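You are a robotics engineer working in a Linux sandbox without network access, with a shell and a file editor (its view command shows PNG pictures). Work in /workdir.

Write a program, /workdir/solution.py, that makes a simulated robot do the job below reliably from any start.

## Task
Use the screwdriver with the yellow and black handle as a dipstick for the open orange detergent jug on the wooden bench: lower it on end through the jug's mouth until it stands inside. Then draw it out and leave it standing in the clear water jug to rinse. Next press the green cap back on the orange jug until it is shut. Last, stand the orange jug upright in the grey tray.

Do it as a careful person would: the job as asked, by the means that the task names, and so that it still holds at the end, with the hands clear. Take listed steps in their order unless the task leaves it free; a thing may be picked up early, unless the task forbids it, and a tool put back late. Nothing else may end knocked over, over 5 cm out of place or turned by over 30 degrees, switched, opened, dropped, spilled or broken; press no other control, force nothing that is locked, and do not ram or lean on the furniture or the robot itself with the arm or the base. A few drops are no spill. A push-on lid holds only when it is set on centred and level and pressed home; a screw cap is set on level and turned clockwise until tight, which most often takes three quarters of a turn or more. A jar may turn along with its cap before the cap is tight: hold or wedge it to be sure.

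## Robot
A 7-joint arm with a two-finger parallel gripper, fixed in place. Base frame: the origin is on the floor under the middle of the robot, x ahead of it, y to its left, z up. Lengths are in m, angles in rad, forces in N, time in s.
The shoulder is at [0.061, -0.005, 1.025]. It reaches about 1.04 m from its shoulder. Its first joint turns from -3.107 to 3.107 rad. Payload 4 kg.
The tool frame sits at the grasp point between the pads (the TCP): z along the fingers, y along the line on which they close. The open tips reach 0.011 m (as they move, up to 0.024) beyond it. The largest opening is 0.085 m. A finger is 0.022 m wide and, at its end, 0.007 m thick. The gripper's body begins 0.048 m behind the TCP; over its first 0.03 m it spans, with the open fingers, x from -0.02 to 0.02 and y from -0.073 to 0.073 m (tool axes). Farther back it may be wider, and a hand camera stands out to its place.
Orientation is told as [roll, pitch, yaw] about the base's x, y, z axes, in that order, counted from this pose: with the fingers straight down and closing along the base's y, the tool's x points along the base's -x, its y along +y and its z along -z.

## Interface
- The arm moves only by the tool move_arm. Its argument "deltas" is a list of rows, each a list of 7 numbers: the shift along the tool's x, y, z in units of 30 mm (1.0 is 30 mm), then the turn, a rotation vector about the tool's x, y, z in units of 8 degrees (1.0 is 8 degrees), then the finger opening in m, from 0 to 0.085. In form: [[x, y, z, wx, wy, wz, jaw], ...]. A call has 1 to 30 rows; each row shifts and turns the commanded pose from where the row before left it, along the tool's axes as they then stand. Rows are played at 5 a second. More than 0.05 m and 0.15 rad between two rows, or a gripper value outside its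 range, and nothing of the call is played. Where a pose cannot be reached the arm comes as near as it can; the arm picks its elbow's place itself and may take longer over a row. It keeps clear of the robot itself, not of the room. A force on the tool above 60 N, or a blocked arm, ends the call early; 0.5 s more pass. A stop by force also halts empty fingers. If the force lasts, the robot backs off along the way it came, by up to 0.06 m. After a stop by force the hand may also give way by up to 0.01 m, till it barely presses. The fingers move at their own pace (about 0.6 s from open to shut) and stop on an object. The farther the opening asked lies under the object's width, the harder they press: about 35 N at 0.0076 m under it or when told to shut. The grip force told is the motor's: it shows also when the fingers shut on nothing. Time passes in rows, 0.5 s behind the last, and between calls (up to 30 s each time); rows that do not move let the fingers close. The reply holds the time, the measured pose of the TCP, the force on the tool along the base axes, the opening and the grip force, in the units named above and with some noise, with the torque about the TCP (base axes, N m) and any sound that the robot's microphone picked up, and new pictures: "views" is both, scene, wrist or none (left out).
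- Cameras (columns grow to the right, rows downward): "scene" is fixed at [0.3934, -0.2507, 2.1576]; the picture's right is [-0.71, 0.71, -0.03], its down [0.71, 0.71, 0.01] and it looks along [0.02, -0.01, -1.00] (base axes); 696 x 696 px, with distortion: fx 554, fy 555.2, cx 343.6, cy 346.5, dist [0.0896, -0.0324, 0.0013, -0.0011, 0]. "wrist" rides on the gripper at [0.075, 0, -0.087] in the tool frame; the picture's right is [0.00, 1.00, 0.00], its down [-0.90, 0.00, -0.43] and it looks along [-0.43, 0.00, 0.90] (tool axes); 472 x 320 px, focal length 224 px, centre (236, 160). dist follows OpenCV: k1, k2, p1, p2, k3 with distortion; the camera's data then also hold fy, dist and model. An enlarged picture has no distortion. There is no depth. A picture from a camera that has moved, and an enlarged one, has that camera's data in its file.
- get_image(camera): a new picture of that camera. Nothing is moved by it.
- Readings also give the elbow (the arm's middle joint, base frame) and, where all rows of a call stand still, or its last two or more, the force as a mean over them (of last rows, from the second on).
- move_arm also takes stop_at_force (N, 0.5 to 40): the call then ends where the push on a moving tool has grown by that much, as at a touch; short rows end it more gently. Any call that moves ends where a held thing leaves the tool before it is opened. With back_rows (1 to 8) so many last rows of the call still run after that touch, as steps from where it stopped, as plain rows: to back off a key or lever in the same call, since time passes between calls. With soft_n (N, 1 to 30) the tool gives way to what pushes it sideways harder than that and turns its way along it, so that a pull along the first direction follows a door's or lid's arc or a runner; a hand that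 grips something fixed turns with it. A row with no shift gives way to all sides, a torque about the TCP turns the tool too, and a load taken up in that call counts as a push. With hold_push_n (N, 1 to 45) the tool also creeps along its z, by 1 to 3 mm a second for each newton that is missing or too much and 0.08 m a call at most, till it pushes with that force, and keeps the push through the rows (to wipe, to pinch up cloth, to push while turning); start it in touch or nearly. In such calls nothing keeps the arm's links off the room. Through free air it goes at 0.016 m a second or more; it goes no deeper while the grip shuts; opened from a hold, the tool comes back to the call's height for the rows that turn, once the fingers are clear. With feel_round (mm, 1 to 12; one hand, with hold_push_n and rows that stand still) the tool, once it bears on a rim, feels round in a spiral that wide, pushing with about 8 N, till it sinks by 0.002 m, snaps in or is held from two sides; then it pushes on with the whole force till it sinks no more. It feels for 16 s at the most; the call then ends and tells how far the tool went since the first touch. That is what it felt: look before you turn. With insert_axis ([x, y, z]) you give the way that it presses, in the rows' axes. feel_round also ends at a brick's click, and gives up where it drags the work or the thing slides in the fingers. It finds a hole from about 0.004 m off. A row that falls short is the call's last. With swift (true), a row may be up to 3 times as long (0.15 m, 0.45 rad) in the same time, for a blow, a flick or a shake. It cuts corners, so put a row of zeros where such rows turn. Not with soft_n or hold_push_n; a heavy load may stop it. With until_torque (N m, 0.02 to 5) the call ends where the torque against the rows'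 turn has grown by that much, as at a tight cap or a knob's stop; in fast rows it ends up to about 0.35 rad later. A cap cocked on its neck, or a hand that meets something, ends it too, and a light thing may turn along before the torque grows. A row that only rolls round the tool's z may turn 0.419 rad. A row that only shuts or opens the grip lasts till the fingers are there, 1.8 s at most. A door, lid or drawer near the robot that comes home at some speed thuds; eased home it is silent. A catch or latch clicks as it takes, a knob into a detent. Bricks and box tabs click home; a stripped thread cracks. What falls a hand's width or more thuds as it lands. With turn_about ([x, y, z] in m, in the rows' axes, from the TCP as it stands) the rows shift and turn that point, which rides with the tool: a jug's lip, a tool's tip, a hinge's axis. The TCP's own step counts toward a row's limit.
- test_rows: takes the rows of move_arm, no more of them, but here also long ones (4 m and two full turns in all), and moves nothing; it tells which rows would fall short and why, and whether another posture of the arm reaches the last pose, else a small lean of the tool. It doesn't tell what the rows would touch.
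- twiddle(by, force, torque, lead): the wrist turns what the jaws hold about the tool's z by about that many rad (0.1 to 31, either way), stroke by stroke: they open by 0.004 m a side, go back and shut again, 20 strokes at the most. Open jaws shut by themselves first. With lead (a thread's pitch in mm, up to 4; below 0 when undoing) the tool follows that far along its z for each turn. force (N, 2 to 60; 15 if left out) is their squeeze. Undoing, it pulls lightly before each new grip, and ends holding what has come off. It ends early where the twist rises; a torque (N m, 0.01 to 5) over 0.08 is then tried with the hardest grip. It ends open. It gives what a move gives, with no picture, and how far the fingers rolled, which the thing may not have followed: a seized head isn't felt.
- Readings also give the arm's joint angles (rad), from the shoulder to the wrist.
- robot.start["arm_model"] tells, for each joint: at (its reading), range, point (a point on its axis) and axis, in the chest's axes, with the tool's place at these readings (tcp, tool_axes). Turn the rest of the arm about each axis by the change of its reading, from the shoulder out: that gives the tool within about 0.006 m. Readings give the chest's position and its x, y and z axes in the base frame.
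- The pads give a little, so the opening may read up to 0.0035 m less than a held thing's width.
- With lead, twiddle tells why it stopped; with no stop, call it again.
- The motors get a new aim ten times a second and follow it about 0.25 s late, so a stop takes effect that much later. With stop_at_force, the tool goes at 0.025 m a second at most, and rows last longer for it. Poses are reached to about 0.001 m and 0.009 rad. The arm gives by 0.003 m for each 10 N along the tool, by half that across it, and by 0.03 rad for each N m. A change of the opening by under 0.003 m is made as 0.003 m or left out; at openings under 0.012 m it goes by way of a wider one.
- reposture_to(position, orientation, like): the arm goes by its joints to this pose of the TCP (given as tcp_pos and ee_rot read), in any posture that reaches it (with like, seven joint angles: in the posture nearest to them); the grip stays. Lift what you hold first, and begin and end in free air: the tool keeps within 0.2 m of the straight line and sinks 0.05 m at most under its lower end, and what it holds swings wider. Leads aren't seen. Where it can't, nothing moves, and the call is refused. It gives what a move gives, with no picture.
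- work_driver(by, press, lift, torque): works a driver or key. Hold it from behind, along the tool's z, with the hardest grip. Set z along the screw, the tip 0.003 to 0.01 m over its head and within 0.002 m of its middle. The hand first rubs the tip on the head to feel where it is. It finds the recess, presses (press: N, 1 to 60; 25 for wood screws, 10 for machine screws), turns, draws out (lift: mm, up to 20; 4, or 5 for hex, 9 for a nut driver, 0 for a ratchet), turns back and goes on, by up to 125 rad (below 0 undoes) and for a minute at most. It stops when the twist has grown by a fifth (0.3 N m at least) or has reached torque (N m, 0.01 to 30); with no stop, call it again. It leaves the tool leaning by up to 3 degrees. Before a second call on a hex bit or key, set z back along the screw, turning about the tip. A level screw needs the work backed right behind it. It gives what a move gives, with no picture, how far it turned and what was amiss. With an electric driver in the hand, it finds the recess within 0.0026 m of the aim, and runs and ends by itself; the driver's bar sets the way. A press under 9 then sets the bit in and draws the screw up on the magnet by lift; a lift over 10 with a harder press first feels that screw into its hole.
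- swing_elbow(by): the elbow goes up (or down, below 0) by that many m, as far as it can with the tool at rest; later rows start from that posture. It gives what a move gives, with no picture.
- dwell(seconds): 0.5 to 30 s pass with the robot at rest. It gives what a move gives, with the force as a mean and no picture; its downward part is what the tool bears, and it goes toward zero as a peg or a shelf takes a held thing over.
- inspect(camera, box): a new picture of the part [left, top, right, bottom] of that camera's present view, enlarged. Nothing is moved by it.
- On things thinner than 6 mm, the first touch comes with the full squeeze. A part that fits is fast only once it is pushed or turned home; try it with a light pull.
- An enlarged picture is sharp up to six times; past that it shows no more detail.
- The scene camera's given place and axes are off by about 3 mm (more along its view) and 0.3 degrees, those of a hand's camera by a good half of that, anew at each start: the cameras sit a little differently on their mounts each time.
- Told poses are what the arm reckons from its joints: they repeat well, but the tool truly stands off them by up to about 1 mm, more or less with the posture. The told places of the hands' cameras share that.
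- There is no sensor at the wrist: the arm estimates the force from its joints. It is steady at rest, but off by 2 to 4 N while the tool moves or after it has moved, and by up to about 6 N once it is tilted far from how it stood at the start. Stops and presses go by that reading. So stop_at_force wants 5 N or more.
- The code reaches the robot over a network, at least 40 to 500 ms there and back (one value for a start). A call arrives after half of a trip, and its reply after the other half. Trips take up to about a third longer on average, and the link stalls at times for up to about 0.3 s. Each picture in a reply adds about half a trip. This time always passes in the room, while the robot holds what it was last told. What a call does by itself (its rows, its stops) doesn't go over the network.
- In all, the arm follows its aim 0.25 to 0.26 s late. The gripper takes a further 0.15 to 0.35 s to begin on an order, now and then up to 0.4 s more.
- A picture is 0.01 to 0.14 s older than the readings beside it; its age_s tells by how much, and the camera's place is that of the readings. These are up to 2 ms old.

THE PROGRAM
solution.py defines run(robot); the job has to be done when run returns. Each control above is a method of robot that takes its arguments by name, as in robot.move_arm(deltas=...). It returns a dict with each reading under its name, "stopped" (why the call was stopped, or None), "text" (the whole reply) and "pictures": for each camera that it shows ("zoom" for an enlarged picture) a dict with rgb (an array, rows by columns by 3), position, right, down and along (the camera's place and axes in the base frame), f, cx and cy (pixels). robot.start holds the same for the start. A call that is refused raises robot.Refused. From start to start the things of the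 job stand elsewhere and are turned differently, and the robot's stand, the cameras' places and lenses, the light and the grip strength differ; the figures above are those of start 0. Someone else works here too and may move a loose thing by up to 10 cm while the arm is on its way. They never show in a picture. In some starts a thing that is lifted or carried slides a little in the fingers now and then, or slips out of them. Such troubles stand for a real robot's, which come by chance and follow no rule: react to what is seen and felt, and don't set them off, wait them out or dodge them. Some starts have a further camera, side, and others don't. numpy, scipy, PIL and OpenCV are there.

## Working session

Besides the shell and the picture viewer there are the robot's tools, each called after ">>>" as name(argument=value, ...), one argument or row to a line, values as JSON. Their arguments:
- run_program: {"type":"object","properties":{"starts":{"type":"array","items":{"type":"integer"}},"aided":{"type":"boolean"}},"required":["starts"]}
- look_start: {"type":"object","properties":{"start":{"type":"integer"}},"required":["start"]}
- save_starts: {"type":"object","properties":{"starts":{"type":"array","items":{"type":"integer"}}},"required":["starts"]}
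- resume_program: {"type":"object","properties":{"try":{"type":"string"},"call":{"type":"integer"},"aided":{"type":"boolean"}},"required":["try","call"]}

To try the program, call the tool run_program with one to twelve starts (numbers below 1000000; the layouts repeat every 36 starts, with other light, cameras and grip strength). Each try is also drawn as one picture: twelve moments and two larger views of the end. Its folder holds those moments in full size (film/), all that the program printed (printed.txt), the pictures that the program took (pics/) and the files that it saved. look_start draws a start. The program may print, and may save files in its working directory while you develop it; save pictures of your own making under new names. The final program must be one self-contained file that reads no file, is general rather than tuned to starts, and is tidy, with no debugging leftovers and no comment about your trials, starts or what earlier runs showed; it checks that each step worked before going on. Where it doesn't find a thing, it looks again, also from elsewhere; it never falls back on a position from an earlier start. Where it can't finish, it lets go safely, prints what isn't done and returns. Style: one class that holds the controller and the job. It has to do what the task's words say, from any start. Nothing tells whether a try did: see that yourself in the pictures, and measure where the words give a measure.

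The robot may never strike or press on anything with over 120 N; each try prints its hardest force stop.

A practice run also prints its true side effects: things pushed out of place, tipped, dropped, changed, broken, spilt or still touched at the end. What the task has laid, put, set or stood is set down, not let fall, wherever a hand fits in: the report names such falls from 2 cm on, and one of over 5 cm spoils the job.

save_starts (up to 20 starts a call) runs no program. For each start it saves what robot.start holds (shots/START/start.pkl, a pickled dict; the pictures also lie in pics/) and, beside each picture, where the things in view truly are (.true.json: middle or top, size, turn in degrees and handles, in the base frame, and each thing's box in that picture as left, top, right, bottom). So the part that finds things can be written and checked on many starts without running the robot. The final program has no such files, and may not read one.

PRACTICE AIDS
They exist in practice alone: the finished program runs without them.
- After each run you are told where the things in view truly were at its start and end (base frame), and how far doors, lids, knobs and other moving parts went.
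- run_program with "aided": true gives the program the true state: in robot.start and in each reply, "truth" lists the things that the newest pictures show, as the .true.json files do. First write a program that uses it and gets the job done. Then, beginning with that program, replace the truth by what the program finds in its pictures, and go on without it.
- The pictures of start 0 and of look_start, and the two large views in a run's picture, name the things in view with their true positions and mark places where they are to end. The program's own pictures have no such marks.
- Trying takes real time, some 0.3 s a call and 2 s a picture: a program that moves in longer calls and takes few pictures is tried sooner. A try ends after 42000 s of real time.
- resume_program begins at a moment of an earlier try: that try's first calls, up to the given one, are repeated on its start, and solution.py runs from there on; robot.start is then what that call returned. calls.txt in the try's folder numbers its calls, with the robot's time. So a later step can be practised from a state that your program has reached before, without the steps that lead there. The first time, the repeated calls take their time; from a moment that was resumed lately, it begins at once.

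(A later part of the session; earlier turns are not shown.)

View /workdir/viz/t.jpg

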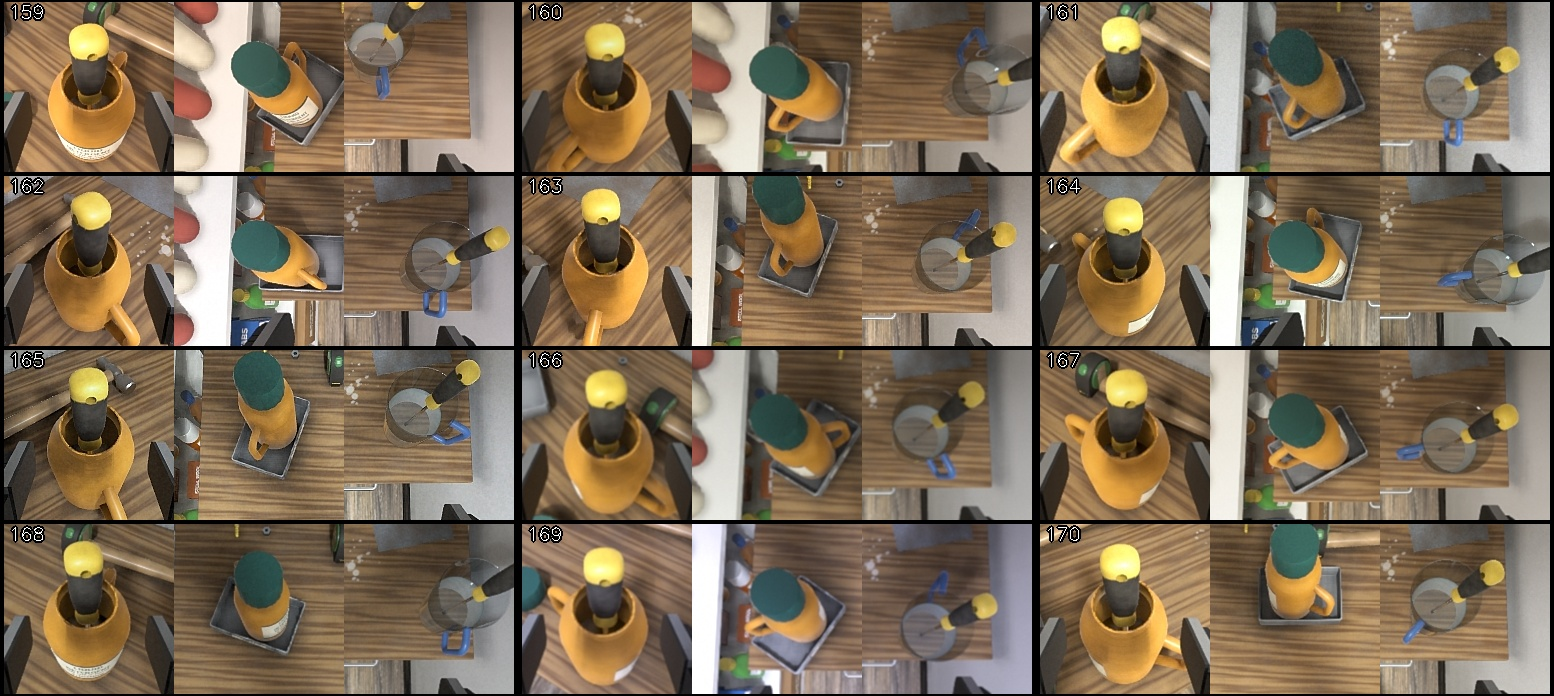

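View /workdir/viz/s.jpg

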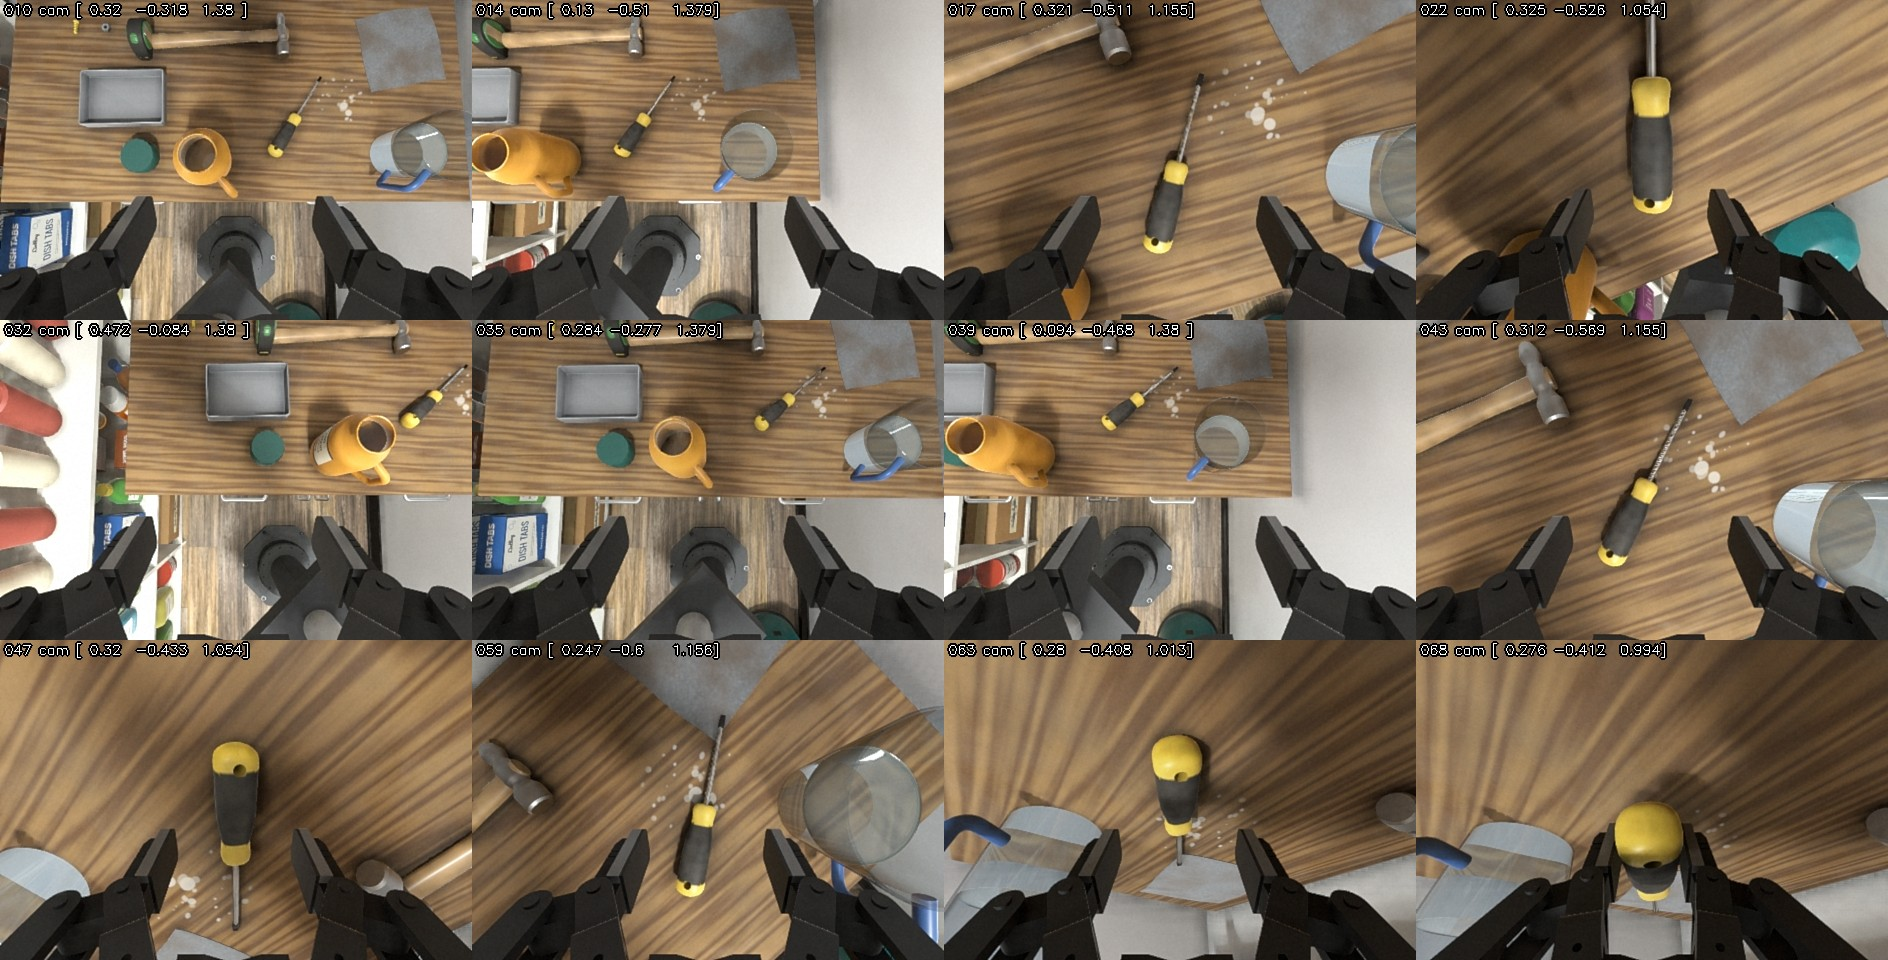

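```bash
cd /workdir && cmp solution.py dev/sol.py && cmp solution.py dev/sol_v14.py && echo same && wc solution.py && python3 -m py_compile solution.py && grep -n "open(\|pickle\|truth\|imwrite\|np.save\|\.json" solution.py; sed -n 1,330p solution.py
```

```text
same
 1398  8237 70035 solution.py
"""Dip the screwdriver in the detergent jug, rinse it, shut the jug and stand it in the tray.

Things are found with the wrist camera: each has a model of coloured convex parts, which is
fitted to the pictures. Moves are planned with a model of the hand made of balls.

A pose is (x, y, z, heading, tilt). For the tool, the heading is that of its camera side, and a
tilt swings the fingers from straight down toward it. For a thing, the heading is that of its x
axis, and a tilt raises that axis.
"""
import contextlib
import itertools
import re

import cv2
import numpy as np
from scipy.spatial.transform import Rotation

UP = np.array([0, 0, 1.0])
RISE = np.array([0, 0, 1.0, 0, 0])


def heading(angle):
    return np.stack([np.cos(angle), np.sin(angle), np.zeros_like(angle)], -1)


def wrap(angle):
    return (angle + np.pi) % (2 * np.pi) - np.pi


def tool_axes(pose):
    """The tool's x, y and z as columns, for one pose or an array of poses."""
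    level, tilt = heading(pose[..., 3]), pose[..., 4:5]
    return np.stack([level * np.cos(tilt) + UP * np.sin(tilt), heading(pose[..., 3] - np.pi / 2),
                     level * np.sin(tilt) - UP * np.cos(tilt)], -1)


def thing_axes(pose):
    return tool_axes(pose) * (1, -1, -1)


def place(pose, points):
    """Where points of a thing's model lie in the base frame."""
    return pose[:3] + np.asarray(points) @ thing_axes(pose).T


def middle_of(name, pose):
    return place(pose, np.mean(BULK[name], 0)[:3])


def bearing(point):
    return np.arctan2(point[..., 1] - SHOULDER[1], point[..., 0] - SHOULDER[0])


def apart(a, b):
    return np.linalg.norm(a[..., :2] - b[..., :2], axis=-1)


def span(a, b):
    """The length of the way between two poses, with their turns counted in."""
    shift, turn = (b - a)[..., :3], (b - a)[..., 3:]
    return np.linalg.norm(shift, axis=-1) + 0.2 * np.linalg.norm(turn, axis=-1)


def crowding(room):
    """The cost of having little room round the arm."""
    return np.where(room > 0.004, 30 * np.maximum(0.035 - room, 0), np.inf)


def hold_on(tool, pose):
    return np.r_[(pose - tool)[:3] @ tool_axes(tool), wrap((pose - tool)[3:])]


def carried(tool, hold):
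    return tool + np.r_[tool_axes(tool) @ hold[:3], hold[3:]]


def tool_for(pose, hold):
    """The tool's pose that brings what it holds so to this pose, with the wrist least wound."""
    tool = pose - hold * (0, 0, 0, 1, 1)
    tool[..., :3] -= tool_axes(tool) @ hold[:3]
    tool[..., 3] = bearing(tool) + wrap(tool[..., 3] - bearing(tool))
    tool[..., 4] = wrap(tool[..., 4])
    return tool


def on_end(pose):
    """Whether a thing's x axis is upright: a standing screwdriver, or a cap on its side."""
    return abs(np.sin(pose[4])) > 0.8


def facing(pose, azimuth):
    """The same pose of a round thing, told with this heading."""
    return np.r_[pose[:3], azimuth, pose[4] * np.copysign(1, np.cos(pose[3] - azimuth))]


def squared(pose, tool):
    """A lying screwdriver's pose once the pads have turned it square to them."""
    turn = wrap(2 * (tool[3] - pose[3])) / 2
    offset = Rotation.from_rotvec(turn * UP).apply((pose - tool)[:3])
    return np.r_[tool[:3] + offset, pose[3] + turn, pose[4]]


def rested(name, pose):
    """The nearest pose in which a thing rests on the bench."""
    tilt = np.pi / 2 * np.round(pose[4] / (np.pi / 2)) if name == CAP else 0
    height = PATCH[name][3] + CAP_RADIUS * abs(np.sin(tilt)) + CAP_HEIGHT * (np.cos(tilt) < -0.5)
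    return np.r_[pose[:2], TOP + height, pose[3], tilt]


def drawn_back(tool):
    return tool - np.r_[0.08 * tool_axes(tool)[:, 2], 0, 0]


def lathe(*profile, axis=2, square=0.0):
    """Corners of a round (or squarish) solid with these pairs of height and radius."""
    a = np.linspace(0, 2 * np.pi, 24, endpoint=False)
    ring = heading(a) * (1 + square * np.sin(2 * a[:, None]) ** 2)
    return np.roll(np.vstack([ring * r + UP * h for h, r in profile]), axis - 2, 1)


def block(xs, ys, zs=(0,)):
    return np.array(list(itertools.product(xs, ys, zs)), float)


def bars(radius, *corners):
    """The pieces of a handle that runs through these (x, z) corners."""
    knob = radius * np.vstack([np.eye(3), -np.eye(3)])
    return [np.vstack([knob + (x, 0, z) for x, z in pair]) for pair in zip(corners, corners[1:])]


# The robot. A hold is a pose relative to the tool: a place in its axes, then two angles added.
SHOULDER = np.array([0.06, 0, 1.025])
UPPER_ARM, FOREARM, HAND = 0.421, 0.314, 0.3095
OPEN, AJAR = 0.085, 0.065
LOOK_DOWN = 0.45  # the tilt at which the camera looks straight down
CAMERA = np.array([0.075, 0, -0.087, 0, 0])
FINGERTIP = np.array([-0.009, 0, 0.024, 0, 0])  # the lower edge of the shut, tilted fingers
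HAND_BALLS = [(0, 0, -0.075, 0.03), (0, 0, -0.1, 0.04), (0, 0, -0.14, 0.042), (0, 0, -0.18, 0.042),
              (0, 0, -0.22, 0.042), (0, 0, -0.26, 0.048), (0, 0, -0.31, 0.065),
              (-0.035, 0, -0.105, 0.03), (0.083, 0, -0.1, 0.025), (0.055, 0, -0.115, 0.015),
              (0.062, 0.025, -0.15, 0.028), (0.062, -0.025, -0.15, 0.028)]
# The left finger's outline in the picture, at openings of 0.085 m and 0.033 m.
FINGER_OUTLINE = np.array([
    [(0, 275), (25, 260), (60, 262), (88, 243), (118, 206), (142, 190), (154, 192), (159, 218),
     (132, 283), (131, 320), (0, 320)],
    [(0, 318), (112, 232), (150, 234), (166, 215), (178, 188), (195, 182), (203, 186), (204, 215),
     (196, 262), (193, 320), (0, 320)]], float)

# The work place. The bench's own frame sits at the middle of its front edge, x toward the wall.
TOP = 0.88
BENCH_SIDE = np.array([0.32, -0.32, TOP, -np.pi / 4, 0])  # where the first look for it goes
FURNITURE = np.array([  # boxes as x, y and z ranges in that frame
    (0, 0.5, -0.52, 0.52, -1, 0),  # bench
    (0.293, 0.5, -0.3, 0.35, 0, 0.035), (0.273, 0.5, 0.05, 0.4, 0, 0.07),  # tools at its back
    (0.363, 0.5, 0.01, 0.51, 0.165, 0.46),  # cabinet
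    (0.393, 0.5, -0.52, -0.01, 0.12, 0.39), (0.233, 0.5, -0.6, 0.6, 0.7, 1.4),  # shelves
    (0.498, 2, -2, 2, -1, 2), (-2, 2, -2, -0.57, -1, 2), (-2, 2, 0.575, 2, -1, 2)])  # walls, rack
SURVEYS = [[(0, 0.27, 0.5), (0, 0, 0.5), (0, -0.27, 0.5)],  # camera places in that frame
           [(0.12, -0.33, 0.44), (0.12, -0.11, 0.44), (0.12, 0.11, 0.44), (0.12, 0.33, 0.44)]]

# The things. Jugs have their handle along x. The screwdriver's origin is in its yellow butt.
JUG, WATER, CAP, TRAY, DRIVER = 'orange jug', 'water jug', 'cap', 'tray', 'screwdriver'
BUTT, BENCH = 'butt', 'bench'
THINGS = (JUG, TRAY, WATER, CAP, DRIVER)
FLOOR = 0.004  # thickness of the jugs' and the tray's bottoms
RIM = {JUG: 0.165, WATER: 0.15}
WATER_EDGES = [(0.15, 0.057), (0.08, 0.052)]  # height and radius of the rim and the water line
OVER_RIM = 0.05  # height over the rim at which the screwdriver's tip comes and goes
LEAN = {JUG: np.radians(7.5), WATER: np.radians(17)}  # of the screwdriver, just clear of the rim
TIP_OFFSET = 0.014  # from the jug's axis to the tip of the leaning screwdriver
SEAT = 0.152  # height of the cap's foot when it sits on the neck
CAP_RADIUS, CAP_HEIGHT, CAP_GRIP = 0.036, 0.038, 0.024
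TURNING = (0.97, 0.97 - np.pi / 2)  # the tool's tilts at the ends of a quarter turn of the cap
# The cap's way onto the neck: its foot's height over the rim, its lead and its tilt.
CAPPING = [(0.03, 0, 0), (0.024, -0.015, 0.42), (0.002, -0.015, 0.42), (0.002, 0.001, 0.42),
           (0.001, 0.005, 0.2), (-0.005, 0.007, 0), (-0.006, 0.004, 0), (SEAT - RIM[JUG], 0.004, 0)]
COLLAR, LENGTH = 0.095, 0.211  # from the screwdriver's origin to its collar and its tip
BUTT_HOLD = np.array([0.0227, 0, 0.0024, 0, np.radians(25)])
# Where, from its butt, a lying screwdriver may be taken to move it, and what each place costs.
DEPTHS = {0.044: 0, 0.03: 0.03, 0.122: 1, 0.155: 1.5}
WIDTH, OPENING = {DRIVER: 0.0335, CAP: 0.072}, {DRIVER: AJAR, CAP: OPEN}
SHAFT_WIDTH = 0.006

COLOURS = {'none': 0, 'blank': 0, 'orange': 1, 'yellow': 2, 'black': 0.7, 'steel': 0.5, 'green': 1,
           'blue': 3, 'water': 1, 'grey': 1, 'wood': 1, 'other': 1}  # with their weights in a fit
CODE = {colour: i for i, colour in enumerate(COLOURS)}
WEIGHTS = np.array(list(COLOURS.values()), np.float32)
YELLOW_BUTT = lathe((0.005, 0.005), (0.002, 0.0105), (-0.004, 0.016), (-0.014, 0.0175),
                    axis=0, square=0.06) * (1, 1, 0.93)
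PARTS = {
    JUG: [('orange', lathe((0, 0.045), (0.006, 0.048), (0.115, 0.048), (0.147, 0.03))),
          ('orange', lathe((0.147, 0.0295), (0.165, 0.0295))), ('blank', lathe((0.165, 0.028)))]
    + [('orange', bar) for bar in bars(0.0065, (0.045, 0.11), (0.085, 0.103), (0.085, 0.04),
                                       (0.045, 0.03))],
    WATER: [('water', lathe((0.07, 0.051), (0.077, 0.053)))]
    + [('blue', bar) for bar in bars(0.006, (0.06, 0.131), (0.094, 0.13), (0.093, 0.037),
                                     (0.056, 0.036))],
    CAP: [('green', lathe((0, CAP_RADIUS), (CAP_HEIGHT, 0.034)))],
    TRAY: [('grey', block((-0.09, 0.09), (-0.06, 0.06), (0, 0.03)))],
    DRIVER: [('yellow', YELLOW_BUTT),
             ('black', lathe((-0.015, 0.0175), (-0.04, 0.0177), (-0.076, 0.0098),
                             axis=0, square=0.06) * (1, 1, 0.93)),
             ('yellow', lathe((-0.077, 0.0114), (-0.097, 0.0114), (-0.101, 0.009), axis=0)),
             ('steel', lathe((-0.101, 0.003), (-0.207, 0.003), axis=0))],
    BUTT: [('yellow', YELLOW_BUTT)],
    BENCH: [('wood', block((0, 0.33), (-0.52, 0.52))), ('other', block((-0.06, 0), (-0.52, 0.52)))]
    + [('other', block((0, 0.33), (0.52 * s, 0.56 * s))) for s in (-1, 1)]}
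# How a thing is first spotted: the colour, height and radius of a patch, and its origin's height.
PATCH = {JUG: ('orange', 0.09, 0.035, 0), WATER: ('water', 0.07, 0.03, 0),
         CAP: ('green', 0.025, 0.02, 0), TRAY: ('grey', 0.015, 0.04, 0),
         DRIVER: ('yellow', 0.016, 0.008, 0.0155), BUTT: ('yellow', 0.205, 0.008, 0.209)}
# The colour that must end at a thing's outline, and how much it counts where it doesn't.
HALO = {JUG: ('orange', 1), WATER: ('blue', 1), CAP: ('green', 1), TRAY: ('grey', 2),
        DRIVER: ('black', 0.35), BUTT: ('yellow', 1)}
BULK = {  # balls that stand for a thing in planning
    JUG: [(0, 0, 0.05, 0.05), (0, 0, 0.105, 0.049), (0, 0, 0.142, 0.034), (0.075, 0, 0.105, 0.02)],
    WATER: [(0, 0, 0.105, 0.05), (0.082, 0, 0.128, 0.02)]
    + [(*(0.042 * heading(a))[:2], 0.137, 0.02) for a in np.arange(12) * np.pi / 6],
    CAP: [(0, 0, 0.019, 0.038)],
    TRAY: [(x, y, 0.012, 0.036) for x in (-0.06, -0.02, 0.02, 0.06) for y in (-0.03, 0.03)],
    DRIVER: [(-x, 0, 0, 0.019 if x < 0.1 else 0.008) for x in np.linspace(0.005, 0.205, 9)]}
GLARE = 243  # from this value on, a pixel's red is cut off
GOOD_MATCH, SURE_MATCH = 0.35, {JUG: 0.5, WATER: 0.85}
REACH = {JUG: 0.2, WATER: 0.2, TRAY: 0.2}  # how far from its last place a thing is looked for
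SLIDE, TURN, LIFT = 0.008 * np.eye(5)[:2], 0.12 * np.eye(5)[3:4], 0.004 * np.eye(5)[2:3]
MARGIN = 0.022  # kept round the arm on its way
SAG = 0.025  # more room kept under a load, which may slide down in the fingers
ATTEMPTS = 16


class DetergentJob:
    """The controller and the job. A step that goes wrong raises RuntimeError and is tried again."""

    def __init__(self, robot):
        self.robot = robot
        self.reading = robot.start
        self.jaw = OPEN
        roll = robot.start['joint angles'][6]
        self.pose = np.array([0, 0, 0, bearing(np.array(robot.start['tcp_pos'])) + roll, 0])
        self.rebase()
        self.random = np.random.default_rng(0)
        self.bench = BENCH_SIDE
        self.wood = self.wood_tint = None  # the bench's colour, against which all are judged
        self.mount = np.zeros(3)  # correction of the camera's place, in the tool's axes
        self.things = {}  # poses at which things last rested
        self.held = {}  # holds of what is carried
        self.leeway = 0.0  # taken off the things' generous bulks where a step finds no room
        self.bumps = []  # balls where a finger may have met an unknown thing
        self.skew = 0.0  # the held screwdriver's angle toward the tool's y
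        self.level = False  # whether the load has to stay level and low
        self.dipped = self.rinsing = self.shut = self.stowed = False

    # ---- The job ----

    def run(self):
        troubles = []
        for _ in range(ATTEMPTS):
            try:
                self.get_clear()
                if troubles[-3:] == 3 * troubles[-1:]:
                    self.let_go_below()
                elif troubles[-2:] == 2 * troubles[-1:] or self.level:
                    self.put_down()  # another hold may do better
                self.survey()
                if not self.steps_left():
                    return
                for step, _ in self.steps_left():
                    step()
                    self.leeway = 0.0
            except (RuntimeError, self.robot.Refused) as trouble:
                print(f'Trouble: {trouble}')
                troubles.append(str(trouble))
                if 'room' in troubles[-1]:
                    self.leeway = min(self.leeway + 0.006, 0.018)
                if troubles[-5:] == 5 * troubles[-1:]:
                    break
        self.give_up()

    def steps_left(self):
        steps = [(self.dipped, self.dip, 'standing the screwdriver in the orange jug'),
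                 (self.rinsing, self.rinse, 'standing the screwdriver in the water jug'),
                 (self.shut, self.shut_jug, 'pressing the cap shut'),
                 (self.stowed, self.stow_jug, 'standing the orange jug in the tray')]
        return [(step, text) for done, step, text in steps if not done]

    def dip(self):
        self.stand_driver_in(JUG)
        self.dipped = True

    def rinse(self):
        self.stand_driver_in(WATER)
        self.rinsing = True

    def shut_jug(self):
        if not self.cap_is_seated():
            if CAP not in self.held:
                self.take_cap()
            self.set_cap_on()
        self.press_cap()

    def stow_jug(self):
        self.look_down_at(TRAY)
        self.look_aslant_at(JUG)
        _, grasp = self.approach(CAP, self.plan_jug_grasp)
        if not self.cap_is_on():
            raise RuntimeError('the jug is not seen under its cap')
        self.things[JUG][:2] = self.things[CAP][:2]
        self.lower(grasp)
        self.take(CAP, JUG, level=True)
        self.move(self.pose + 0.04 * RISE, step=0.006)
        self.set_down(self.carry_to_tray(), OPEN)
        self.move(self.pose + 0.06 * RISE)
        self.stowed = True

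    def get_clear(self):
        """Rises from wherever a step ended."""
        self.rebase()
        self.bumps = []
        heights = np.arange(0, 0.25, 0.03)
        room = self.clearance(self.pose + np.outer(heights, RISE))
        if room[0] < 0.02:
            self.feel(self.pose + heights[np.argmax(np.minimum(room, 0.025))] * RISE, 15)
        if not self.held:
            self.grip(OPEN)

    def give_up(self):
        for step in (self.get_clear, self.put_down, self.let_go_below):
            try:
                step()
            except (RuntimeError, self.robot.Refused) as trouble:
```

```bash
cd /workdir; ls; ls dev | head -80
```

```text
__pycache__
dev
pics
runs
shots
solution.py
start0
viz
__pycache__
aid.py
b1.py
b2.py
b3.py
b4.py
b5.py
b6.py
b7.py
c1.py
c35.py
cam.py
chk.py
conv.py
core.py
d3.py
d34.py
d40.py
d43.py
data.py
dbg.py
e1.py
e2.py
e3.py
e4.py
e5.py
e6.py
e7.py
e8.py
e9.py
ed.py
eyes.py
fake.py
fake2.py
fake3.py
fake4.py
h1.py
h2.py
j1.py
j2.py
j3.py
j4.py
j5.py
layouts.json
lib.py
ls.py
mont.py
mp.py
off.json
off.py
p1.py
q.py
r1.py
r2.py
r3.py
r4.py
r5.py
rp.py
s1.py
sheet.py
sol.py
sol_v1.py
sol_v10.py
sol_v11.py
sol_v12.py
sol_v13.py
sol_v14.py
sol_v2.py
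sol_v3.py
sol_v4.py
sol_v5.py
sol_v6.py
sol_v7.py
sol_v8.py
sol_v9.py
sum.py
t1.py
t2.py
t3.py
t4.py
```

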